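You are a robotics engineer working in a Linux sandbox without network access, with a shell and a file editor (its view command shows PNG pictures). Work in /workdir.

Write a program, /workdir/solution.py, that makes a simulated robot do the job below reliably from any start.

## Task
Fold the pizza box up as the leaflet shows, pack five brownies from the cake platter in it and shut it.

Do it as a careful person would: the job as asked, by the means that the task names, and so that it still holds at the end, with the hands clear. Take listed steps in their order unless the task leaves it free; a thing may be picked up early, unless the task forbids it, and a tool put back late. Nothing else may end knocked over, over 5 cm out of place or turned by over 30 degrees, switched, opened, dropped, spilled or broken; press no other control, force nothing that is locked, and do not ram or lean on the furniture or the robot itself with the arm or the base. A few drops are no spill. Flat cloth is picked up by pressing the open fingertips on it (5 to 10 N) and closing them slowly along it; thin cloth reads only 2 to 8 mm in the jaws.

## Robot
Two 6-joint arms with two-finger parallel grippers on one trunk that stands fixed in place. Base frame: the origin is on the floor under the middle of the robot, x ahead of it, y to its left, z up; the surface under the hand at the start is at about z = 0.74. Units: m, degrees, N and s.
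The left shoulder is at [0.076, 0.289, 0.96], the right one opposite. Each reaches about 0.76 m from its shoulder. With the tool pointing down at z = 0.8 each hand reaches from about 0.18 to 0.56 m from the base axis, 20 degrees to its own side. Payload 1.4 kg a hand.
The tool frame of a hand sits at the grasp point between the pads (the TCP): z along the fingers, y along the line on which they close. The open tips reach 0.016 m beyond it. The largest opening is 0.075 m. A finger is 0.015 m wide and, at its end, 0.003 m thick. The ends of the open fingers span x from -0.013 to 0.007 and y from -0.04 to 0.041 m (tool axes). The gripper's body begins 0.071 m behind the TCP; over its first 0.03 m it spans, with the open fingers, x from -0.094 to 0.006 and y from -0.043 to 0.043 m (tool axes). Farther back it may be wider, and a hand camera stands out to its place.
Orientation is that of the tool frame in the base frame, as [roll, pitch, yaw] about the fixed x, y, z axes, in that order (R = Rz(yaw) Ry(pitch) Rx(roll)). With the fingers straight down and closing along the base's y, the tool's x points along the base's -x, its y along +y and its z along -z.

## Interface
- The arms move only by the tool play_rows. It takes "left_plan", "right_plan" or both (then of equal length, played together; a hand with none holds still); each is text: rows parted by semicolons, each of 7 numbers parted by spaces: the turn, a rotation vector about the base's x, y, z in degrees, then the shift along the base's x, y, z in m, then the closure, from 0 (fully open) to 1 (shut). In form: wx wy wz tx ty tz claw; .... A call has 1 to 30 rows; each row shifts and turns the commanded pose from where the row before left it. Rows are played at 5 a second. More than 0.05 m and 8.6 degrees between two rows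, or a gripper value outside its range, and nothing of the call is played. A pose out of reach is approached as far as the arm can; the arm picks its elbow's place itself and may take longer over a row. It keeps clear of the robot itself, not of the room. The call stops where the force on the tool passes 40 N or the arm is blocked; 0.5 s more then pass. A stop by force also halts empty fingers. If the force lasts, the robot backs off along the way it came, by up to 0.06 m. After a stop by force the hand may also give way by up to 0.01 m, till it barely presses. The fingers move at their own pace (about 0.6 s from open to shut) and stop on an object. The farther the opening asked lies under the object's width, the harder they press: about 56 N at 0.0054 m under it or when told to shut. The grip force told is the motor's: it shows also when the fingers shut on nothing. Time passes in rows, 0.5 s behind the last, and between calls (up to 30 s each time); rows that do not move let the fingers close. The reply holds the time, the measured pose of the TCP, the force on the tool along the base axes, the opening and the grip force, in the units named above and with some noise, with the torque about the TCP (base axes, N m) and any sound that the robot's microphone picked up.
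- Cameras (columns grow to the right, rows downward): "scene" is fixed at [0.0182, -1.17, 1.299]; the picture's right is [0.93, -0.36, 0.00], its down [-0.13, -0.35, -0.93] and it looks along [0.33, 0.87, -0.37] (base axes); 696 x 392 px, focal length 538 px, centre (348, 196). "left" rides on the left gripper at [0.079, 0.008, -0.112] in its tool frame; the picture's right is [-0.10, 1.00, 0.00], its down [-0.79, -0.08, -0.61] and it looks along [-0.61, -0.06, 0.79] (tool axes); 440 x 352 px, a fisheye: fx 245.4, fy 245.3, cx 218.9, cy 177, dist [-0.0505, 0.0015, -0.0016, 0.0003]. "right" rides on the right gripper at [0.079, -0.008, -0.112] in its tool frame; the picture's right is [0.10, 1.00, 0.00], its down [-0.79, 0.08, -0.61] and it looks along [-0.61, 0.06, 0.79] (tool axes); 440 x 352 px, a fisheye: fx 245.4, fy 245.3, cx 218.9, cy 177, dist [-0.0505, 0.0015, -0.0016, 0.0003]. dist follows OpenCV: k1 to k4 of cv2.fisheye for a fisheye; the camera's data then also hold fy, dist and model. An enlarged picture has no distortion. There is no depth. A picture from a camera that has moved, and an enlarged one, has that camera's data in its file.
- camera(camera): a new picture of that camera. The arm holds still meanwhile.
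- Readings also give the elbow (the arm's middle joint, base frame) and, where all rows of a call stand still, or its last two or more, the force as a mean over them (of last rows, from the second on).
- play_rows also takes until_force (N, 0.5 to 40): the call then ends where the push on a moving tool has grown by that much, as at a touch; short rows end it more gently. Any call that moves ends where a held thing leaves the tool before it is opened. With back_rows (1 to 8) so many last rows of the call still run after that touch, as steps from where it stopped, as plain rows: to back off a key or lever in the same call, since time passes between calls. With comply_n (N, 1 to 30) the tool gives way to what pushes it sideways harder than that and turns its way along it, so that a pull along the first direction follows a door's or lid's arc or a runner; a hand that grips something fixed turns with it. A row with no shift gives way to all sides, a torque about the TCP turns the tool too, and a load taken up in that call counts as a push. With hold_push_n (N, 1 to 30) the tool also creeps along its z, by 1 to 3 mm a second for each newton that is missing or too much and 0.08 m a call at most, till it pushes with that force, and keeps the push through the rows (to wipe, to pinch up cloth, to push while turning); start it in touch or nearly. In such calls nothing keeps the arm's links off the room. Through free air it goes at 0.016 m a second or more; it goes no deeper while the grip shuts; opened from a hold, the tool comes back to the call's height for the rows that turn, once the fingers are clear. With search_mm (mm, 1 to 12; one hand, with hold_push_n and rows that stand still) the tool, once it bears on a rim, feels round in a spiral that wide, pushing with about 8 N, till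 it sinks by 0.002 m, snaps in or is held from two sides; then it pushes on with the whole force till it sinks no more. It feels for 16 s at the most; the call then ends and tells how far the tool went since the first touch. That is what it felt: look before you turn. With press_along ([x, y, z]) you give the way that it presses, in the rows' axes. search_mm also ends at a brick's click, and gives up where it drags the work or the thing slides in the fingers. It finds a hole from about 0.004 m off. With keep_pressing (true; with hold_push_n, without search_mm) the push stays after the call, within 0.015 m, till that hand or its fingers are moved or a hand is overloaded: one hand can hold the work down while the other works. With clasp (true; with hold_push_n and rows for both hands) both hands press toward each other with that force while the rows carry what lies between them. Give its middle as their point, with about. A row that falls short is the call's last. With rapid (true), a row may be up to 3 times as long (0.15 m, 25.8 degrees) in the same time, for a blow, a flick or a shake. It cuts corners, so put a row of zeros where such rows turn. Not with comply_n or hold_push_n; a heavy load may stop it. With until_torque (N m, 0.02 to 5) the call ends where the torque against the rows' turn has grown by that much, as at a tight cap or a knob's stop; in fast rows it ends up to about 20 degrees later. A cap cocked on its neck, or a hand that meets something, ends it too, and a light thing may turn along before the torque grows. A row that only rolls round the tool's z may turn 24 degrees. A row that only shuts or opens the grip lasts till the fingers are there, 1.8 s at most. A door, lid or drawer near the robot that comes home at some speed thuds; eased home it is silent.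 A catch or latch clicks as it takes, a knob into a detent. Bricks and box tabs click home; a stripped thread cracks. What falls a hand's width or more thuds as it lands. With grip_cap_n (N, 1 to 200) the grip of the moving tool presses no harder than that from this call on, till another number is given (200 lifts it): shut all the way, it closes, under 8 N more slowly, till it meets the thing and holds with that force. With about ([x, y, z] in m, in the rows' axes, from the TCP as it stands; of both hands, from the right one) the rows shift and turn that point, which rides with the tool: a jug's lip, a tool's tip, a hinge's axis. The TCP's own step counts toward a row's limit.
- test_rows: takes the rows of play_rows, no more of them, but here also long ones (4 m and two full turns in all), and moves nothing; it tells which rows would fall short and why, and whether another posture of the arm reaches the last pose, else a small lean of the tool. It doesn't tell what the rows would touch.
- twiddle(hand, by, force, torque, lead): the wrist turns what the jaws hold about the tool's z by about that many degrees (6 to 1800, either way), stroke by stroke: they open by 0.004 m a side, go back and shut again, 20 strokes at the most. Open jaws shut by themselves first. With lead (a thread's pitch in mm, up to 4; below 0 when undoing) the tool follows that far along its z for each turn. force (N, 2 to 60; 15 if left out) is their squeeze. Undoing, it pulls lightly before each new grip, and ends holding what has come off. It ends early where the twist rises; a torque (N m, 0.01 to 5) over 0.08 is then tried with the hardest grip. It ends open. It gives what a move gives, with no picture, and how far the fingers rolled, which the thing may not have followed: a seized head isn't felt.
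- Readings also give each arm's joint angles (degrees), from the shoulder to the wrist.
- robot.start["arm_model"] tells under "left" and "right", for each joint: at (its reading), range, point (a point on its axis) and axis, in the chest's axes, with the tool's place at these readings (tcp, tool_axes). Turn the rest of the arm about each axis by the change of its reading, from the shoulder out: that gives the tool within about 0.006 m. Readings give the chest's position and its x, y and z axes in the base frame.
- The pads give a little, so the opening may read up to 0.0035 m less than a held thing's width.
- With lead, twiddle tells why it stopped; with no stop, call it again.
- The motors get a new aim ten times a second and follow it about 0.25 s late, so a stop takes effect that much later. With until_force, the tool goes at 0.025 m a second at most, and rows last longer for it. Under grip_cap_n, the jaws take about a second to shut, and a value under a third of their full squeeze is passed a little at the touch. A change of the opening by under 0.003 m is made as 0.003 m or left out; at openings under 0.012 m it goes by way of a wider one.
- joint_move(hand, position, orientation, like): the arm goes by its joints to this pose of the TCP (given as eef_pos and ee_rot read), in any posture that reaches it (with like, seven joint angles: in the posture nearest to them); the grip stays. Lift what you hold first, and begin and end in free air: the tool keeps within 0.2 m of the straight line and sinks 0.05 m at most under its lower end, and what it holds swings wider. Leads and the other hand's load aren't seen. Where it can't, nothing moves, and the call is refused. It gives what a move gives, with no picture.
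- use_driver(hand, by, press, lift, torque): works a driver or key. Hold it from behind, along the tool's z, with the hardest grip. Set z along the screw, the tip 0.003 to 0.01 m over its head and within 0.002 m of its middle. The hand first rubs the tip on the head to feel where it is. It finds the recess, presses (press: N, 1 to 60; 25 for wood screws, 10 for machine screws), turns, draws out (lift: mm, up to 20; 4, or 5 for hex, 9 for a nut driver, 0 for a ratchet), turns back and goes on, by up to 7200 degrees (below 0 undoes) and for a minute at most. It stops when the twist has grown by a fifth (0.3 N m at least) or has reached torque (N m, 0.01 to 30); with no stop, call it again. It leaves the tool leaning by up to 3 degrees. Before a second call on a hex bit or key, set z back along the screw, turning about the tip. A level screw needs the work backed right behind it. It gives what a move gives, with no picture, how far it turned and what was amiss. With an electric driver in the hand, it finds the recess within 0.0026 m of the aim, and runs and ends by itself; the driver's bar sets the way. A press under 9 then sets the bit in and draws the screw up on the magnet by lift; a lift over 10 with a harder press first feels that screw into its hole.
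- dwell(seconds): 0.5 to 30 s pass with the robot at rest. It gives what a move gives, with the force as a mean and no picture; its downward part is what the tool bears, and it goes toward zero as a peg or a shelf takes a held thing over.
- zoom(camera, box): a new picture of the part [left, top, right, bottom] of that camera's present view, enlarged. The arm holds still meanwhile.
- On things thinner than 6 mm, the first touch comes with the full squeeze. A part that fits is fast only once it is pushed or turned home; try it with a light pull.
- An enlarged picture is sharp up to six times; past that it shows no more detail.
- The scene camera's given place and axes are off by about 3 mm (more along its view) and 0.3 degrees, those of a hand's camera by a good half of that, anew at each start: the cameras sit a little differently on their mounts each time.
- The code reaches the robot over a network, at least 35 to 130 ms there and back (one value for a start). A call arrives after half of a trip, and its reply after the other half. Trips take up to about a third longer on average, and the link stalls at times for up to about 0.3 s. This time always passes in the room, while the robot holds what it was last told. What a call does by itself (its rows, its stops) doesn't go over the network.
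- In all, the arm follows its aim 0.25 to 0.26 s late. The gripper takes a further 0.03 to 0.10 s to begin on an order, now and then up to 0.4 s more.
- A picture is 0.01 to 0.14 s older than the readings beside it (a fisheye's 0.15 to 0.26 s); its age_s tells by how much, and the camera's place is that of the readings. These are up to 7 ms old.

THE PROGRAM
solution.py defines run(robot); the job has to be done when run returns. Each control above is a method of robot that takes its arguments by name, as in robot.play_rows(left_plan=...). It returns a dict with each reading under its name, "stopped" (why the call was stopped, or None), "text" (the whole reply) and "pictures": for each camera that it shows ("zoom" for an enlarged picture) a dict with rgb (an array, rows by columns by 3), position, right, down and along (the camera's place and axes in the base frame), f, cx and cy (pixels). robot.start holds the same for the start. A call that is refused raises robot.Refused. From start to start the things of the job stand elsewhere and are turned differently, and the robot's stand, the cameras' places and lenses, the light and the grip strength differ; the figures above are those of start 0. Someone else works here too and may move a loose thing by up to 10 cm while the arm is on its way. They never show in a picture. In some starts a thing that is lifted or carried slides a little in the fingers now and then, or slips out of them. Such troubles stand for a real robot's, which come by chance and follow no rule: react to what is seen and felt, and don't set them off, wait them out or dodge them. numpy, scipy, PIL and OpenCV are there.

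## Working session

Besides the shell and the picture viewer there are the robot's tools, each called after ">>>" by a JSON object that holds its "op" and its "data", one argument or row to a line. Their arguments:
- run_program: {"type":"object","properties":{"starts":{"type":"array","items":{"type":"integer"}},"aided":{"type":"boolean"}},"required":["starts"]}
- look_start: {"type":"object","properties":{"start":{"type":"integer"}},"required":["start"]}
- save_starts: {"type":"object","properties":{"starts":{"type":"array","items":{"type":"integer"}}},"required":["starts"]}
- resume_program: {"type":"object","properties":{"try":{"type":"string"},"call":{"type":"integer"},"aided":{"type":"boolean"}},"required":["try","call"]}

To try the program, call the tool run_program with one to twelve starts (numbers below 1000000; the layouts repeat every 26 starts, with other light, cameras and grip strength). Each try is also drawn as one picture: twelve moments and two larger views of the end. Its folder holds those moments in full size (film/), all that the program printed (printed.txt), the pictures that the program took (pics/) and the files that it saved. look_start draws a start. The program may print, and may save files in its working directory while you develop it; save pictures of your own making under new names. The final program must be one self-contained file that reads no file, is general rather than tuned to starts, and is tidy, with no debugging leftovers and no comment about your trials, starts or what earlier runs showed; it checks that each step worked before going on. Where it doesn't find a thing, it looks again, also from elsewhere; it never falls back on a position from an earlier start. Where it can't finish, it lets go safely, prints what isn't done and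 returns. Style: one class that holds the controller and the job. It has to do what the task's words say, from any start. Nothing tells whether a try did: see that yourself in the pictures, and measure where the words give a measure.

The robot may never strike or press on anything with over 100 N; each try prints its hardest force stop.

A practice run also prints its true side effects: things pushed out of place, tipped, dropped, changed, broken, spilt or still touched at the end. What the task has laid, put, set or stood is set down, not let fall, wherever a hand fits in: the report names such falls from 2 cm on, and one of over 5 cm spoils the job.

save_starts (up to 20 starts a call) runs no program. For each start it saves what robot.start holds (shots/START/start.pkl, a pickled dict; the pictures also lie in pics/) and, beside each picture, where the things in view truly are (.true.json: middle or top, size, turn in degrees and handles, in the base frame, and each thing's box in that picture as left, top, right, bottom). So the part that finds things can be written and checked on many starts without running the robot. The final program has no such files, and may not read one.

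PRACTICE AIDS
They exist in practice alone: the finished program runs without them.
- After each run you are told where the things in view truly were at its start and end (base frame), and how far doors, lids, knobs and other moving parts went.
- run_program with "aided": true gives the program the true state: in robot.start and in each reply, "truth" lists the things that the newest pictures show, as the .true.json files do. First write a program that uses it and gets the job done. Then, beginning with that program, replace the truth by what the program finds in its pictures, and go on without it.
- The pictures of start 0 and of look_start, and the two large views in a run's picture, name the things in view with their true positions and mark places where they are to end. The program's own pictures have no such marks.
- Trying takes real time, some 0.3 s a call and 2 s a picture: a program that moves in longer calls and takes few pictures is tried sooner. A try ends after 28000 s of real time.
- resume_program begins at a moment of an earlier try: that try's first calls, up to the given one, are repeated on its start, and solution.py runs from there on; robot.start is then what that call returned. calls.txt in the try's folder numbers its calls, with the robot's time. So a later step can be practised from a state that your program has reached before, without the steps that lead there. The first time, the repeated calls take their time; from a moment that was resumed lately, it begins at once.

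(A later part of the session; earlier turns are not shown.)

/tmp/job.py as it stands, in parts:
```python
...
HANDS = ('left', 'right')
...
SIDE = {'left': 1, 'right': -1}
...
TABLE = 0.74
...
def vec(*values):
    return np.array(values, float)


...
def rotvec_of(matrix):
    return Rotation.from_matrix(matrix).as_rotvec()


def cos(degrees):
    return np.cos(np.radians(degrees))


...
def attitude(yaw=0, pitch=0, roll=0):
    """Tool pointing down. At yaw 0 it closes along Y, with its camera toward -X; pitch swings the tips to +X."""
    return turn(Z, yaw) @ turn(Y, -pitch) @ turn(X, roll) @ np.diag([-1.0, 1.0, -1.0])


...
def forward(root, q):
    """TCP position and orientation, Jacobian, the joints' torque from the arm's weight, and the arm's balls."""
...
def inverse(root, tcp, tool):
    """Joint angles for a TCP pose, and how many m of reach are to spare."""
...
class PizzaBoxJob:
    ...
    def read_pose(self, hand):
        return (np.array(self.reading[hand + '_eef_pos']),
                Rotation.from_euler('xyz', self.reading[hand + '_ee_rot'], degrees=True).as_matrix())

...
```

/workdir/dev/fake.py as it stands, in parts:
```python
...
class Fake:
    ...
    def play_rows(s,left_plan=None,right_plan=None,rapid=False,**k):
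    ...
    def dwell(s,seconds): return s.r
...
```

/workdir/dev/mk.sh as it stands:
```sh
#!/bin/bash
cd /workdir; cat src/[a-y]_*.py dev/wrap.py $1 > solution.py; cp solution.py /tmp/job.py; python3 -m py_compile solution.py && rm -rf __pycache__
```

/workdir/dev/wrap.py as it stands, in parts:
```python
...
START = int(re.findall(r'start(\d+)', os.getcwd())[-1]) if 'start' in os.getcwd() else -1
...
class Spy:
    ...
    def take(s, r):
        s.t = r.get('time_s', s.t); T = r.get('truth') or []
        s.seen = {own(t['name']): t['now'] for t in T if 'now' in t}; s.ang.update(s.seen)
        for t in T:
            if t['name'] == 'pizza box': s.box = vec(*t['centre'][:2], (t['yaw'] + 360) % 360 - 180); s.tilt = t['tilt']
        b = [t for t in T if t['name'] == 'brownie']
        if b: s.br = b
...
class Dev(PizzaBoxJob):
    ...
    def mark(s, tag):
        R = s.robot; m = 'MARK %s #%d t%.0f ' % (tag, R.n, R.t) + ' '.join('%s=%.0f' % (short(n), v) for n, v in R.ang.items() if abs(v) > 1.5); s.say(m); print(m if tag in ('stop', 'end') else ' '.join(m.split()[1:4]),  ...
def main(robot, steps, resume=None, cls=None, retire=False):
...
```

```bash
cd /workdir; diff <(sed -n '/def roll_phases/,/def fold_front/p' runs/048_start1/solution.py) <(sed -n '/def roll_phases/,/def fold_front/p' solution.py) | grep '^<' | cut -c1-170
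```

```text
<         return [[outer(175, 70, 48, 75), outer(158, 10, 48, 75)],
<                 [outer(141, 12, 48, 75, 1, 1), outer(134, 27, 48, 75, 2.5, 2.8), outer(121, 37, 48, 75, 4, 2),
<                  outer(106, 41, 48, 75, 5, 0.5)],
<                 [inner(69, 81, 48, 54, 5, 0), inner(64, 62, 34, 49, 3.8, -1.9), inner(68, 42, 20, 40, 3.8, -3)],
<                 [inner(76, 27, 6, 28, 4, -2), inner(85, 19, 0, 18, 4, -1)],
<                 [inner(93, 18, 0, 10, 4, -2, 10)],
<     def lift_inner_wall(self):
<         choice = self.arrange([Choice(0, 'left', partial(self.pinch_phases, 'inner wall', -0.022, attitude()))])
<         self.pinch('left', choice.phases())
< 
<     def roll_front_wall(self):
<         self.arrange([Choice(0, 'left', partial(self.wall_phases))], list(product((0, -0.03), (-0.05, -0.07, -0.085))), 18, 'front wall')
<         above, under, twist, rise, away = self.hook_phases()
<         if self.settle({'left': above}, 0.002):
<             self.move({'left': under[:7]}, step=0.012)
<             self.move({'left': under[7:]}, step=0.012, still=2)
<             for part in twist[:2], twist[2:], rise[:3], rise[3:]:
<                 self.move({'left': part}, step=0.012)
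<         self.settle({'left': away}, 0.03)
<         self.mark('hooked')
<         if self.robot.ang['inner wall'] < 25:
<             return
<         self.roll()
<         above, rise, over, down, home, away = self.roll_phases()
<         if self.settle({'left': above}, 0.003):
<             for part in (rise, *([w] for w in over + down)):
<                 self.move({'left': part}, step=0.008, still=1)
<             self.move({'left': home}, still=4, grip_cap_n=200)
<     def wall_phases(self):
<         return self.hook_phases() + self.roll_phases()
< 
< 
< # ---------------------------------------------------------------- DEV
< import os, sys, pickle, glob, traceback
< np.set_printoptions(precision=1, suppress=True, linewidth=220)
< START = int(re.findall(r'start(\d+)', os.getcwd())[-1]) if 'start' in os.getcwd() else -1
< def short(n): return {'front wall':'FW','wall top':'WT','inner wall':'IW','back wall':'BW','lid':'L','flap':'FL'}.get(n) or n[0]+''.join(w[0] for w in n.split()[1:]).up
< def own(n): return n[10:].replace('left', 'far').replace('right', 'near').replace('lid wing', 'wing').replace('lid flap', 'flap')
< class Spy:
<     def __init__(s, robot):
<         s.r, s.start, s.n, s.Refused = robot, robot.start, 0, robot.Refused
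<         s.ang, s.seen, s.box, s.br, s.t, s.tilt = {}, {}, None, [], 0, 0; s.take(robot.start)
<     def take(s, r):
<         s.t = r.get('time_s', s.t); T = r.get('truth') or []
<         s.seen = {own(t['name']): t['now'] for t in T if 'now' in t}; s.ang.update(s.seen)
<         for t in T:
<             if t['name'] == 'pizza box': s.box = vec(*t['centre'][:2], (t['yaw'] + 360) % 360 - 180); s.tilt = t['tilt']
<         b = [t for t in T if t['name'] == 'brownie']
<         if b: s.br = b
<     def __getattr__(s, name):
<         def f(**k):
<             r = getattr(s.r, name)(**k); s.n += 1; s.take(r); s.last = r; return r
<         return f
< class Dev(PizzaBoxJob):
<     SAVE = None
<     def __init__(s, robot, resume=None):
<         s.out = open('log.txt', 'w', buffering=1); s.snaps = {}; s.pics = []; s.told = {}
<         super().__init__(Spy(robot))
<         if resume:
<             S = pickle.load(open(glob.glob('/workdir/runs/%s_start%d' % (resume, START))[0] + '/snaps.pkl', 'rb'))
<             t = min(S, key=lambda t: abs(t - robot.start['time_s'])); d = pickle.loads(S[t]); s.robot.n = d.pop('n'); s.robot.ang = {**d.pop('ang'), **s.robot.ang}
<             d['aim'] = {h: Way(*w) for h, w in d['aim'].items()}; d['bracing'] = {h: Brace(*w) for h, w in d.get('bracing', {}).items()}; s.__dict__.update(d); s.snaps[
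<     def say(s, *a): print(*a, file=s.out)
<     def keep(s):
<         d = {k: v for k, v in s.__dict__.items() if k not in ('robot', 'out', 'snaps', 'pics', 'told', 'hold', 'out_dir')}
<         d['aim'] = {h: tuple(w) for h, w in s.aim.items()}; d['bracing'] = {h: tuple(w) for h, w in s.bracing.items()}
<         d['reading'] = {k: v for k, v in s.reading.items() if k != 'pictures'}
<         s.snaps[s.robot.t] = pickle.dumps({**d, 'n': s.robot.n, 'ang': dict(s.robot.ang)})
<     def where(s):
<         fr = [f for f in traceback.extract_stack() if f.name not in ('move', 'where', 'observe', 'head', 'settle', 'glide', 'look', 'push', '<module>', 'run', 'main')]
<         return '%s:%d' % (fr[-1].name[:9], fr[-1].lineno)
<     def head(s):
<         R = s.robot; ch = {n: v for n, v in R.seen.items() if abs(v - s.told.get(n, 0)) >= 1}; s.told.update(ch)
<         b = '' if R.box is None else ' B%.0f,%.0f,%.1f%s' % (R.box[0] * 1e3, R.box[1] * 1e3, R.box[2], ' tilt%s' % R.tilt if R.tilt else '')
<         if b == s.told.get('b'): b = ''
<         else: s.told['b'] = b
<         return '#%d t%.0f %s%s %s' % (R.n, R.t, s.where(), b, ' '.join('%s=%.0f' % (short(n), v) for n, v in ch.items()))
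<     def move(s, plans, *a, **k):
<         ok = super().move(plans, *a, **k); o = ''
<         for h in plans:
<             p, T = s.in_box(h, TIP + (s.FINGER(h) if hasattr(s, 'FINGER') else 0)); F = np.array(s.reading[h + '_contact_force']) @ s.box_frame()[1]
<             o += ' |%s %.0f,%.0f,%.0f w%.1f g%.0f F%.0f,%.0f,%.0f' % (h[0], *p * 1e3, s.width(h) * 1e3, s.reading[h + '_gripper_force'], *F)
<         x = [l for l in s.reading['text'].split('\n') if 'out of reach' in l or 'ound' in l[:8] or 'hear' in l or 'lick' in l]
<         s.say(s.head() + o, (s.reading['stopped'] or '')[-110:], *[l[-150:] for l in x]); s.keep()
<         return ok
<     def rebase(s, *a, **k):
<         super().rebase(*a, **k)
<         if len(s.aim) == 2: s.keep()
<     def observe(s, hand, picture):
<         s.pics.append(dict(n=s.robot.n, hand=hand, pic=picture, state=s.state.copy(), spread=s.spread.copy(), reading={k: v for k, v in s.reading.items() if k not in ('
<         ok = super().observe(hand, picture); R = s.robot; e = s.state[BOX]
<         A = ' '.join('%s~%.0f(%.0f)±%.0f' % (short(n), s.angle(n), R.ang.get(n, 0), s.doubt(n)) for n in HINGES if max(abs(s.angle(n)), abs(R.ang.get(n, 0))) > 1.5)
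<         s.say(s.head(), 'SEE', hand[0], 'ok' if ok else 'FAIL', '%.2f %d %s' % (s.match[0], s.match[1], 'anew' * s.match[2]), 'est %.0f,%.0f,%.1f' % (e[0] * 1e3, e[1] *
<         return ok
<     def plan(s, choices, places, *a):
<         import time; t = time.process_time(); m, i, c, b = r = super().plan(choices, places, *a); A = getattr(c.phases, 'args', ())[:4]
<         eul = lambda T: Rotation.from_matrix(T @ np.diag([-1., 1, -1])).as_euler('zxy', degrees=True).round()
<         s.say('PLAN m%.0f place%s %s' % (m, (places[i] * [1e3, 1e3, 57.3]).round() if i else '-', c.hand[0]), *[eul(x) if np.ndim(x) == 2 else x for x in A], *((b.spot[
<     def slide_box(s, place):
<         s.say('SLIDE to %.0f,%.0f,%.0f' % (place[0] * 1e3, place[1] * 1e3, np.degrees(place[2]))); return super().slide_box(place)
<     def survey(s):
<         br = s.robot.br; super().survey(); br = br or s.robot.br
<         if not hasattr(s, 'platter_edge'): s.platter_edge = np.mean([t['centre'][0] for t in br]) - 0.036 + s.state[BOX][0] - s.robot.box[0]
<     def mark(s, tag):
<         R = s.robot; m = 'MARK %s #%d t%.0f ' % (tag, R.n, R.t) + ' '.join('%s=%.0f' % (short(n), v) for n, v in R.ang.items() if abs(v) > 1.5); s.say(m); print(m); s.k
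< def main(robot, steps, resume=None, cls=None):
<     j = (cls or Dev)(robot, resume)
<     try: steps(j)
<     except GiveUp as e: print('GIVEUP', e); j.say('GIVEUP', e)
<     except Exception: print(traceback.format_exc()[-700:]); j.say(traceback.format_exc())
<     j.mark('end'); pickle.dump(j.snaps, open('snaps.pkl', 'wb')); pickle.dump([{**p, 'aim': {h: tuple(w) for h, w in p['aim'].items()}} for p in j.pics], open('pics.pkl
< def truth(j,*names,sp=1.5):
<     for h in names or HINGES: j.expect(h,j.robot.ang.get(h,0),sp)
< def steps(j):
<     def go(tag,ways,**k):
<         j.move({'left':ways},**{'step':0.008,'still':2,**k}); t=j.reading['text']; j.say(tag,[l for l in t.split('\n') if l[:4] not in ('left','righ','ches','time')][:3
<         return 'lick' in t
<     truth(j)
<     j.park('right')
<     j.glide('left', j.way(vec(-0.02,0.02,0.045),attitude(90),OPEN)); j.robot.dwell(seconds=8); j.observe('left',j.snap('left'))
<     j.robot.zoom(camera='left',box=[110,60,330,236])
<     top=lambda z,F=0: j.way(vec(-0.016,0.096,z),attitude(-90),0,force=-F*Z)
<     j.glide('left',top(0.075),0.003)
<     go('touch',[top(0.06),top(0.055,3)])
<     for F in (10,18,27): go('press',[top(0.054,F)],still=8)
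<     j.settle({'left':[top(0.056,5),top(0.07),top(0.12)]},0.03); j.mark('pressed')
<     j.glide('left', j.way(vec(-0.02,0.02,0.045),attitude(90),OPEN)); j.observe('left',j.snap('left'))
<     j.robot.zoom(camera='left',box=[110,60,330,236])
< def run(robot): main(robot,steps,'047')
```

```bash
cd /workdir; for s in "13 283 440" "9 160 330" "20 160 300" "7 222 345"; do set -- $s; echo; echo "=== $1"; python3 dev/ev.py 054 $1 $2 $3 | sed -E 's/ (BW|L)=-?[0-9]\b//g; s/ [a-z_]*[0-9]+ ?;//g; s/\[-?0\.[01] -?0\.[01] 0 ?\] //' | grep -vE '^s.*: *$' | cut -c1-330; done
```

```text
=== 13
slide287 B443,41,-1 nS=81; 289  FAIL; 
s7 m11 r far back ear [-60 0 -15] 155 [0 70] [45 0 0] : MISSr12 
s9 m15 r near back ear [60 0 0] 155 [0 70] [0 -18 0] : nudge315 B443,42,-1 FW=1 nBE=0 nS=116; 316 B444,41,0 nS=82; 
s10 m17 l far front ear [60 0 -15] 155 [0 -70] [-45 0 0] : MISSl11 
s7 m17 l near front ear [0 0 0] 155 [-30 -70] [0 0 0] : arran331  FAIL; nudge339 nFE=-22 nS=78; 340 nFE=163 nS=68; 341 nFE=84; 
s10 m17 l far front ear [60 0 -15] 155 [0 -70] [-45 0 0] : MISSr8 
s10 m17 l far front ear [60 0 -15] 155 [0 -70] [-45 0 0] : MISSl10 
s10 m17 l far front ear [60 0 -15] 155 [0 -70] [-45 0 0] : 371 fFE=155 fS=66; 372 fFE=80; 
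MARK stage4 #375 t690 nS=68 nFE=84 WT=8 fFE=80 fS=66 
s5 m11 l far side [90 0 -15] 98 [-30 -70] [45 0 -18] : 384 B443,42,0 fS=92 FW=-0; 385 fS=74; 
s10 m26 l near side [0 0 0] 98 [0 -70] [0 0 0] : let_g386 B443,41,0; nudge395 B443,42,0 nS=92; 396 nS=82; 
s11 m17 l [0 -85] [0 0 0] : let_g397 B443,41,0; MISSr6 
s14 m17 l [-30 -85] [0 0 0] : MISSr7 
s14 m17 l [-30 -85] [0 0 0] : hook416 IW=11 WT=25 FW=48; 417 IW=12 WT=85; 418 IW=2 WT=42 FW=22; 
s14 m18 l [-30 -85] [0 0 0] : roll425 IW=10 WT=73 FW=77 nFE=89 fFE=102; 426 IW=13 WT=75 FW=84 nFE=100 fFE=116 nS=84; 427 IW=14 WT=87 nFE=101 fFE=123 nS=90; 429 fFE=122; 431 fFE=121; 432 IW=16 nFE=100; 433 WT=86 FW=85 nFE=98; 434 fFE=119; 435 FW=86; 436 fFE=117; 437 fFE=116; 438 IW=5 WT=51 FW=49 nFE=84 nS=82 fFE=80; 

=== 9
slide161 B374,48,-5; 162 B365,49,-4; 163 B364,49,-4; 
s10 m11 r far back ear [-60 0 0] 155 [0 70] [45 0 0] : nudge177 fBE=155 fS=63; 178 fBE=80; 
s6 m16 r near back ear [0 0 0] 155 [-30 70] [0 -18 0] : 189 nBE=154 nS=63; 190 nBE=80; 
s12 m12 l far front ear [60 0 0] 155 [0 -70] [0 0 0] : MISSr6 
s13 m15 l far front ear [60 0 0] 155 [0 -70] [0 0 0] : 206 fS=73 fFE=3; 
s5 m5 l near front ear [-60 0 0] 155 [0 -70] [0 0 0] : arran209  FAIL; brace214  OORroth; nudge222 nFE=156 nS=65; 223 nFE=80; 
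s11 m12 l far front ear [60 0 0] 155 [0 -70] [0 0 0] : 237 fFE=157 fS=65; 238 fFE=81; 
MARK stage4 #242 t438 nBE=80 nS=64 nFE=80 WT=12 fFE=81 fS=65 fBE=80 
s10 m14 l far side [90 0 0] 98 [-30 -40] [0 0 -18] : MISSl9 
s7 m10 l near side [0 0 0] 98 [0 -40] [0 0 0] : 264 nS=64; 265 nS=92; 266 nS=73; 
s10 m16 l [-30 -85] [0 0 0] : hook278 IW=12 WT=35 FW=45; 279 WT=87 FW=49 nFE=84 fFE=90; 280 IW=1 WT=44 FW=22 nFE=81 fFE=81; 
s14 m19 l [-30 -85] [0 0 0] : roll285 B364,49,-4 tilt1 FW=40 WT=48; 286 B364,48,-4 FW=44 WT=46; 287 FW=46 IW=-2; recov289 B363,40,-4 WT=41 FW=59 IW=0 nS=72; roll290 FW=57; 291 WT=10 FW=87 IW=-4 nFE=88 fFE=88 nS=71; 293 WT=8; 294 IW=1 WT=34 FW=63 nFE=81 fFE=81; 
s14 m19 l [-30 -85] [0 0 0] : arran295 FW=49; roll297 WT=35 FW=62; 298 IW=7 WT=62 FW=73 nFE=87 fFE=90; recov300 FW=37 WT=36 nFE=81 IW=1 fFE=81; roll301 FW=38 WT=34; 302 FW=48; 303 FW=55 WT=32 IW=-2; 304 IW=-1; 305 FW=54 WT=34; 308 B364,35,-4 tilt19 FW=44 WT=22 BW=19; 
s14 m19 l [-30 -85] [0 0 0] : arran309 B368,41,-6 IW=0 WT=29 FW=49 fS=66; roll311 WT=34 FW=38; 314 B368,40,-6 FW=46; 315 FW=45; 316 FW=54 WT=32; 317 FW=63 WT=25 IW=-4; 318 IW=-2; 319 FW=61 WT=27; 322 B369,35,-6 tilt19 FW=45 WT=21 BW=20; 
s14 m18 l [-30 -85] [0 0 0] : arran323 B372,42,-7 IW=0 WT=28 FW=49; roll325 FW=47; 327 IW=1 WT=34 FW=72 nFE=83 fFE=83; 328 FW=46 nFE=81 fFE=81; 329 FW=56 WT=32; 330 FW=66 WT=23 IW=-4;

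=== 20
MISSr6 nudge168 fBE=1; 
s7 m15 r near back ear [30 0 0] 155 [-30 70] [45 -18 0] : 180 nBE=150 nS=62; 181 nBE=78; 
s7 m12 l far front ear [30 0 -15] 155 [0 -70] [-45 0 0] : MISSr7 
s5 m12 l far front ear [0 0 -15] 155 [-30 -70] [-45 0 0] : MISSr8 
s5 m13 l far front ear [0 0 -15] 155 [-30 -70] [-45 0 0] : MISSr6 
s5 m12 l far front ear [0 0 -15] 155 [-30 -70] [-45 0 0] : MISSr9 
s5 m13 l far front ear [0 0 -15] 155 [-30 -70] [-45 0 0] : MISSl11 211 fFE=0; 
s8 m16 l near front ear [-60 0 0] 155 [0 -70] [-0 18 -18] : arran214  FAIL; MISSl5 let_g225 B406,98,-12; 
s5 m14 l far front ear [0 0 -15] 155 [0 -40] [-45 0 -18] : nudge238 fFE=148 fS=57; 239 fFE=76; 
s9 m17 l near front ear [-30 0 0] 155 [0 -70] [0 0 0] : 253 nFE=156 nS=60; 254 nFE=80; 
MARK stage4 #257 t442 nFE=80 WT=4 nS=60 fFE=76 fS=58 nBE=77 
s7 m10 l far side [0 0 -15] 98 [0 -70] [-45 0 0] : 270 fS=92; 271 fS=72; 
s11 m14 l near side [45 0 0] 98 [0 -70] [-45 0 0] : arran273  FAIL; brace278  OORroth; nudge286 nS=92; 287 nS=71; 
s8 m18 place[408 100 0] l [0 -70] [-45 0 0] : slide293 B403,92,-5; 

=== 7
MISSl4r8 slide225 B438,48,-2; 226 B435,47,-2; 
s8 m12 r far back ear [-60 0 -15] 155 [0 70] [0 0 0] : MISSr13 
s9 m17 r near back ear [60 0 0] 155 [0 70] [0 -18 0] : nudge251 B435,48,-2 nBE=49 FW=1 nS=93; 252 nBE=23 nS=82; 
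s10 m16 l far front ear [60 0 -15] 155 [0 -70] [0 0 0] : MISSl6 
s12 m15 l near front ear [-30 0 0] 155 [0 -70] [0 0 0] : 270 nFE=148 nS=73 FW=-0 OORloth; 271 nFE=76; 
s10 m16 l far front ear [60 0 -15] 155 [0 -70] [0 0 0] : 287 fFE=153 fS=65; 288 fFE=79; 
MARK stage4 #292 t565 nFE=76 nS=73 nBE=23 WT=12 fFE=79 fS=65 fBE=-4 
s6 m10 l far side [45 0 -15] 98 [0 -70] [-45 0 0] : MISSl11 302 fS=64; 
s12 m17 l near side [45 0 0] 98 [0 -70] [-45 0 0] : 309 nS=92; 310 nS=82; 
s13 m18 l [0 -70] [-45 0 0] : MISSr8 
s14 m16 l [0 -70] [0 0 0] : hook325 B435,47,-2 IW=13 WT=40 FW=46 nFE=78 nS=80; 326 IW=11 WT=84 FW=56 nFE=82 fFE=95 nS=78; 327 IW=2 WT=43 FW=25 fS=66 nFE=76; 
s14 m19 l [0 -70] [0 0 0] : roll331 fFE=79; 334 WT=50 FW=39 nS=76; 335 FW=30 WT=46; 336 WT=44 FW=47; 337 FW=59 nFE=79; 338 FW=66 nFE=82; 339 B436,48,-2 WT=6 FW=90 IW=-2 nFE=91 fFE=91; 342 IW=-0 WT=26 FW=51 nFE=76 fFE=79; 
s14 m19 l [0 -70] [0 0 0] : 345 FW=48;
```

```bash
cd /workdir; cat > /tmp/p.py <<'EOF'
s=open('/workdir/dev/wrap.py').read()
s=s.replace("r = getattr(s.r, name)(**k); s.n += 1; s.take(r); s.last = r; return r","r = getattr(s.r, name)(**k); s.n += 1; s.take(r); s.last = r; s.trace.append((s.n, name, k, {a: b for a, b in r.items() if a not in ('pictures', 'truth')})); return r")
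s=s.replace("s.ang, s.seen, s.box, s.br, s.t, s.tilt = {}, {}, None, [], 0, 0;","s.ang, s.seen, s.box, s.br, s.t, s.tilt = {}, {}, None, [], 0, 0; s.trace = [(0, 'start', {}, {a: b for a, b in robot.start.items() if a not in ('pictures', 'truth')})];")
s=s.replace("j.mark('end'); pickle.dump(j.snaps","j.mark('end'); pickle.dump(j.robot.trace, open('trace.pkl', 'wb')); pickle.dump(j.snaps")
open('/workdir/dev/wrap.py','w').write(s)
EOF
python3 /tmp/p.py
cat > /tmp/e.py <<'EOF'
def steps(j):
    rng = np.random.default_rng(START)
    cmd = {h: j.read_pose(h) for h in HANDS}
    def play(qs, still, rapid=False):
        plans = {}
        for h in HANDS:
            rows = []
            for q in qs[h]:
                tcp, tool = forward(j.root[h], q)[:2]
                rows.append(np.r_[np.degrees(rotvec_of(tool @ cmd[h][1].T)), tcp - cmd[h][0], 0.5]); cmd[h] = tcp, tool
            rows += [vec(0, 0, 0, 0, 0, 0, 0.5)] * still
            plans[h + '_plan'] = ';'.join(' '.join('%.5f' % v for v in r) for r in rows)
        j.reading = j.robot.play_rows(**plans, **({'rapid': True} if rapid else {}))
    Q = {h: inverse(j.root[h], *cmd[h])[0] for h in HANDS}
    poses = [(0.45, 0.13, 0.10, -90, 0), (0.27, 0.15, 0.1, 0, 0), (0.55, 0.2, 0.12, 0, 25), (0.36, 0.14, 0.08, -45, 0)]
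    for x, y, z, yaw, pitch in poses:
        T = {h: inverse(j.root[h], vec(x, y * SIDE[h], TABLE + z), attitude(yaw * SIDE[h], pitch))[0] for h in HANDS}
        n = int(max(np.abs(T[h] - Q[h]).max() for h in HANDS) / 0.2) + 2
        play({h: [Q[h] + (T[h] - Q[h]) * (1 - np.cos(np.pi * s) + 2 * s) / 4 for s in np.arange(1, n + 1) / n] for h in HANDS}, 1, True); Q = T
        j.robot.dwell(seconds=0.5)
        for k in range(12):
            size = rng.choice([0.4, 0.8, 1.5, 3]); n = rng.choice([1, 1, 3])
            T = {h: Q[h] + np.radians(rng.uniform(-1, 1, 6) * size) for h in HANDS}
            play({h: [Q[h] + (T[h] - Q[h]) * s for s in np.arange(1, n + 1) / n] for h in HANDS}, 1); Q = T
            if k % 6 == 5: j.robot.dwell(seconds=1.5)
def run(robot): main(robot, steps)
EOF
dev/mk.sh /tmp/e.py; python3 dev/fake.py 1
```

```text
MARK end #64 t65 ; cpu 0.095040028
```

>>> {"op": "run_program", "data": {
  "starts": [1,13],
  "aided": true
}}

```text
start 1: the program ran to its end; ended at 83 s after 64 calls; force stops 0; side effects: none; picture: runs/055_start1/film.png
truly, at the start (base frame, m): pizza box middle [0.325, -0.022, 0.741], turned 175.0 degrees; brownie middle [0.565, 0.005, 0.757], turned -91.0 degrees; pizza box inside top [0.325, -0.024, 0.743], turned 175.0 degrees; brownie middle [0.564, 0.083, 0.757], turned -92.0 degrees; brownie middle [0.566, -0.072, 0.757], turned -88.0 degrees; brownie middle [0.566, 0.16, 0.757], turned -87.0 degrees; brownie middle [0.565, -0.15, 0.757], turned -87.0 degrees; pizza box inner wall middle [0.341, 0.162, 0.741], turned to 0.0 degrees (shut 90.0, open 0.0); pizza box wall top middle [0.338, 0.133, 0.741], turned to -0.0 degrees (shut 90.0, open 0.0); pizza box front wall middle [0.336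, 0.105, 0.741], turned to -0.0 degrees (shut 90.0, open 0.0); pizza box left front ear middle [0.457, 0.094, 0.741], turned to -0.0 degrees (shut 90.0, open 0.0); pizza box right front ear middle [0.214, 0.115, 0.741], turned to -0.0 degrees (shut 90.0, open 0.0); pizza box back wall middle [0.314, -0.149, 0.741], turned to -0.0 degrees (shut 90.0, open 0.0); pizza box lid middle [0.304, -0.27, 0.741], turned to 0.0 degrees (shut 90.0, open 0.0); pizza box right back ear middle [0.193, -0.138, 0.741], turned to 0.0 degrees (shut 90.0, open 0.0); pizza box left back ear middle [0.436, -0.159, 0.741], turned to 0.0 degrees (shut 90.0, open 0.0)
truly, at the end (base frame, m): pizza box middle [0.325, -0.022, 0.741], turned 175.0 degrees; brownie middle [0.565, 0.005, 0.757], turned -91.0 degrees; pizza box inside top [0.325, -0.024, 0.743], turned 175.0 degrees; brownie middle [0.564, 0.083, 0.757], turned -92.0 degrees; brownie middle [0.566, -0.072, 0.757], turned -88.0 degrees; brownie middle [0.566, 0.16, 0.757], turned -87.0 degrees; brownie middle [0.565, -0.15, 0.757], turned -87.0 degrees; pizza box back wall middle [0.314, -0.149, 0.741], turned to -0.0 degrees (shut 90.0, open 0.0); pizza box inner wall middle [0.341, 0.162, 0.741], turned to 0.0 degrees (shut 90.0, open 0.0); pizza box wall top middle [0.338, 0.133, 0.741], turned to -0.0 degrees (shut 90.0, open 0.0); pizza box left back ear middle [0.436, -0.159, 0.741], turned to 0.0 degrees (shut 90.0, open 0.0); pizza box front wall middle [0.336, 0.105, 0.741], turned to -0.0 degrees (shut 90.0, open 0.0); pizza box left front ear middle [0.457, 0.094, 0.741], turned to -0.0 degrees (shut 90.0, open 0.0); pizza box lid middle [0.304, -0.27, 0.741], turned to 0.0 degrees (shut 90.0, open 0.0); pizza box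 left lid wing middle [0.415, -0.284, 0.741], turned to 0.0 degrees (shut 90.0, open 0.0); pizza box left side middle [0.447, -0.033, 0.741], turned to 0.0 degrees (shut 90.0, open 0.0)
truly, parts that move: pizza box inner wall turns from 90 (shut) to 0 (open) degrees: 0 at the start, 0 to 0 on the way, 0 at the end; pizza box wall top turns from 90 (shut) to 0 (open) degrees: -0 at the start, -0 to -0 on the way, -0 at the end; pizza box front wall turns from 90 (shut) to 0 (open) degrees: -0 at the start, -0 to -0 on the way, -0 at the end; pizza box left front ear turns from 90 (shut) to 0 (open) degrees: -0 at the start, -0 to -0 on the way, -0 at the end; pizza box right front ear turns from 90 (shut) to 0 (open) degrees: -0 at the start, -0 to -0 on the way, -0 at the end; pizza box back wall turns from 90 (shut) to 0 (open) degrees: -0 at the start, -0 to -0 on the way, -0 at the end; pizza box lid turns from 90 (shut) to 0 (open) degrees: 0 at the start, 0 to 0 on the way, 0 at the end; pizza box right back ear turns from 90 (shut) to 0 (open) degrees: 0 at the start, 0 to 0 on the way, 0 at the end
MARK end #64 t83 ;

start 13: the program ran to its end; ended at 82 s after 64 calls; force stops 0; side effects: none; picture: runs/055_start13/film.png
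truly, at the start (base frame, m): pizza box middle [0.476, -0.11, 0.741], turned 174.0 degrees; brownie middle [0.716, -0.172, 0.757], turned -88.0 degrees; pizza box inside top [0.475, -0.112, 0.743], turned 174.0 degrees; brownie middle [0.714, -0.017, 0.757], turned -92.0 degrees; brownie middle [0.715, -0.25, 0.757], turned -87.0 degrees; brownie middle [0.716, 0.06, 0.757], turned -87.0 degrees; brownie middle [0.715, -0.095, 0.757], turned -91.0 degrees; pizza box right back ear middle [0.342, -0.224, 0.741], turned to 0.0 degrees (shut 90.0, open 0.0); pizza box right side middle [0.354, -0.098, 0.741], turned to 0.0 degrees (shut 90.0, open 0.0); pizza box right lid wing middle [0.339, -0.351, 0.741], turned to 0.0 degrees (shut 90.0, open 0.0); pizza box back wall middle [0.463, -0.237, 0.741], turned to -0.0 degrees (shut 90.0, open 0.0); pizza box right front ear middle [0.367, 0.029, 0.741], turned to -0.0 degrees (shut 90.0, open 0.0); pizza box lid middle [0.451, -0.358, 0.741], turned to 0.0 degrees (shut 90.0, open 0.0); pizza box inner wall middle [0.494, 0.074, 0.741], turned to 0.0 degrees (shut 90.0, open 0.0); pizza box wall top middle [0.491, 0.045, 0.741], turned to -0.0 degrees (shut 90.0, open 0.0); pizza box front wall middle [0.488, 0.017, 0.741], turned to -0.0 degrees (shut 90.0, open 0.0)
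truly, at the end (base frame, m): pizza box middle [0.476, -0.11, 0.741], turned 174.0 degrees; brownie middle [0.716, -0.172, 0.757], turned -88.0 degrees; pizza box inside top [0.475, -0.112, 0.743], turned 174.0 degrees; brownie middle [0.714, -0.017, 0.757], turned -92.0 degrees; brownie middle [0.715, -0.25, 0.757], turned -87.0 degrees; brownie middle [0.716, 0.06, 0.757], turned -87.0 degrees; brownie middle [0.715, -0.095, 0.757], turned -91.0 degrees; pizza box right side middle [0.354, -0.098, 0.741], turned to 0.0 degrees (shut 90.0, open 0.0); pizza box right front ear middle [0.367, 0.029, 0.741], turned to -0.0 degrees (shut 90.0, open 0.0); pizza box right back ear middle [0.342, -0.224, 0.741], turned to 0.0 degrees (shut 90.0, open 0.0); pizza box inner wall middle [0.494, 0.074, 0.741], turned to 0.0 degrees (shut 90.0, open 0.0); pizza box wall top middle [0.491, 0.045, 0.741], turned to -0.0 degrees (shut 90.0, open 0.0); pizza box front wall middle [0.488, 0.017, 0.741], turned to -0.0 degrees (shut 90.0, open 0.0); pizza box back wall middle [0.463, -0.237, 0.741], turned to -0.0 degrees (shut 90.0, open 0.0); pizza box right lid wing middle [0.339, -0.351, 0.741], turned to 0.0 degrees (shut 90.0, open 0.0); pizza box lid middle [0.451, -0.358, 0.741], turned to 0.0 degrees (shut 90.0, open 0.0)
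truly, parts that move: pizza box right back ear turns from 90 (shut) to 0 (open) degrees: 0 at the start, 0 to 0 on the way, 0 at the end; pizza box right side turns from 90 (shut) to 0 (open) degrees: 0 at the start, 0 to 0 on the way, 0 at the end; pizza box right lid wing turns from 90 (shut) to 0 (open) degrees: 0 at the start, 0 to 0 on the way, 0 at the end; pizza box back wall turns from 90 (shut) to 0 (open) degrees: -0 at the start, -0 to -0 on the way, -0 at the end; pizza box right front ear turns from 90 (shut) to 0 (open) degrees: -0 at the start, -0 to -0 on the way, -0 at the end; pizza box lid turns from 90 (shut) to 0 (open) degrees: 0 at the start, 0 to 0 on the way, 0 at the end; pizza box inner wall turns from 90 (shut) to 0 (open) degrees: 0 at the start, 0 to 0 on the way, 0 at the end; pizza box wall top turns from 90 (shut) to 0 (open) degrees: -0 at the start, -0 to -0 on the way, -0 at the end
MARK end #64 t82 ;
```

>>> {"op": "run_program", "data": {
  "starts": [20],
  "aided": true
}}

```text
start 20: the program ran to its end; ended at 81 s after 64 calls; force stops 0; side effects: none; picture: runs/056_start20/film.png
truly, at the start (base frame, m): pizza box middle [0.376, 0.053, 0.741], turned -179.0 degrees; brownie middle [0.615, -0.15, 0.757], turned -87.0 degrees; pizza box inside top [0.376, 0.051, 0.743], turned -179.0 degrees; brownie middle [0.616, 0.16, 0.757], turned -87.0 degrees; brownie middle [0.616, -0.072, 0.757], turned -88.0 degrees; brownie middle [0.614, 0.083, 0.757], turned -92.0 degrees; brownie middle [0.615, 0.005, 0.757], turned -91.0 degrees; pizza box right front ear middle [0.251, 0.178, 0.741], turned to -0.0 degrees (shut 90.0, open 0.0); pizza box front wall middle [0.373, 0.18, 0.741], turned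 to -0.0 degrees (shut 90.0, open 0.0); pizza box wall top middle [0.373, 0.209, 0.741], turned to -0.0 degrees (shut 90.0, open 0.0); pizza box right side middle [0.254, 0.05, 0.741], turned to 0.0 degrees (shut 90.0, open 0.0); pizza box inner wall middle [0.372, 0.237, 0.741], turned to 0.0 degrees (shut 90.0, open 0.0); pizza box lid flap middle [0.382, -0.314, 0.741], turned to 0.0 degrees (shut 90.0, open 0.0); pizza box left front ear middle [0.495, 0.182, 0.741], turned to -0.0 degrees (shut 90.0, open 0.0); pizza box left side middle [0.498, 0.055, 0.741], turned to 0.0 degrees (shut 90.0, open 0.0); pizza box right back ear middle [0.256, -0.076, 0.741], turned to 0.0 degrees (shut 90.0, open 0.0)
truly, at the end (base frame, m): pizza box middle [0.376, 0.053, 0.741], turned -179.0 degrees; brownie middle [0.615, -0.15, 0.757], turned -87.0 degrees; pizza box inside top [0.376, 0.051, 0.743], turned -179.0 degrees; brownie middle [0.616, 0.16, 0.757], turned -87.0 degrees; brownie middle [0.616, -0.072, 0.757], turned -88.0 degrees; brownie middle [0.614, 0.083, 0.757], turned -92.0 degrees; brownie middle [0.615, 0.005, 0.757], turned -91.0 degrees; pizza box back wall middle [0.378, -0.075, 0.741], turned to -0.0 degrees (shut 90.0, open 0.0); pizza box front wall middle [0.373, 0.18, 0.741], turned to -0.0 degrees (shut 90.0, open 0.0); pizza box right back ear middle [0.256, -0.076, 0.741], turned to 0.0 degrees (shut 90.0, open 0.0); pizza box lid middle [0.38, -0.197, 0.741], turned to 0.0 degrees (shut 90.0, open 0.0); pizza box wall top middle [0.373, 0.209, 0.741], turned to -0.0 degrees (shut 90.0, open 0.0); pizza box right front ear middle [0.251, 0.178, 0.741], turned to -0.0 degrees (shut 90.0, open 0.0); pizza box inner wall middle [0.372, 0.237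, 0.741], turned to 0.0 degrees (shut 90.0, open 0.0); pizza box right side middle [0.254, 0.05, 0.741], turned to 0.0 degrees (shut 90.0, open 0.0); pizza box right lid wing middle [0.268, -0.202, 0.741], turned to 0.0 degrees (shut 90.0, open 0.0)
truly, parts that move: pizza box right front ear turns from 90 (shut) to 0 (open) degrees: -0 at the start, -0 to -0 on the way, -0 at the end; pizza box front wall turns from 90 (shut) to 0 (open) degrees: -0 at the start, -0 to -0 on the way, -0 at the end; pizza box wall top turns from 90 (shut) to 0 (open) degrees: -0 at the start, -0 to -0 on the way, -0 at the end; pizza box right side turns from 90 (shut) to 0 (open) degrees: 0 at the start, 0 to 0 on the way, 0 at the end; pizza box inner wall turns from 90 (shut) to 0 (open) degrees: 0 at the start, 0 to 0 on the way, 0 at the end; pizza box lid flap turns from 90 (shut) to 0 (open) degrees: 0 at the start, 0 to 0 on the way, 0 at the end; pizza box left front ear turns from 90 (shut) to 0 (open) degrees: -0 at the start, -0 to -0 on the way, -0 at the end; pizza box left side turns from 90 (shut) to 0 (open) degrees: 0 at the start, 0 to 0 on the way, 0 at the end
MARK end #64 t81 ;
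```

```bash
cd /workdir; ls -d runs/05[5-9]*; for d in runs/05[5-9]*; do stat -c '%y %n' $d/solution.py $d/film.png | cut -c12-19,36-; done
```

```text
runs/055_start1
runs/055_start13
runs/056_start20
01:20:57 runs/055_start1/solution.py
00:00:00 runs/055_start1/film.png
01:20:57 runs/055_start13/solution.py
00:00:00 runs/055_start13/film.png
01:25:30 runs/056_start20/solution.py
00:00:00 runs/056_start20/film.png
```

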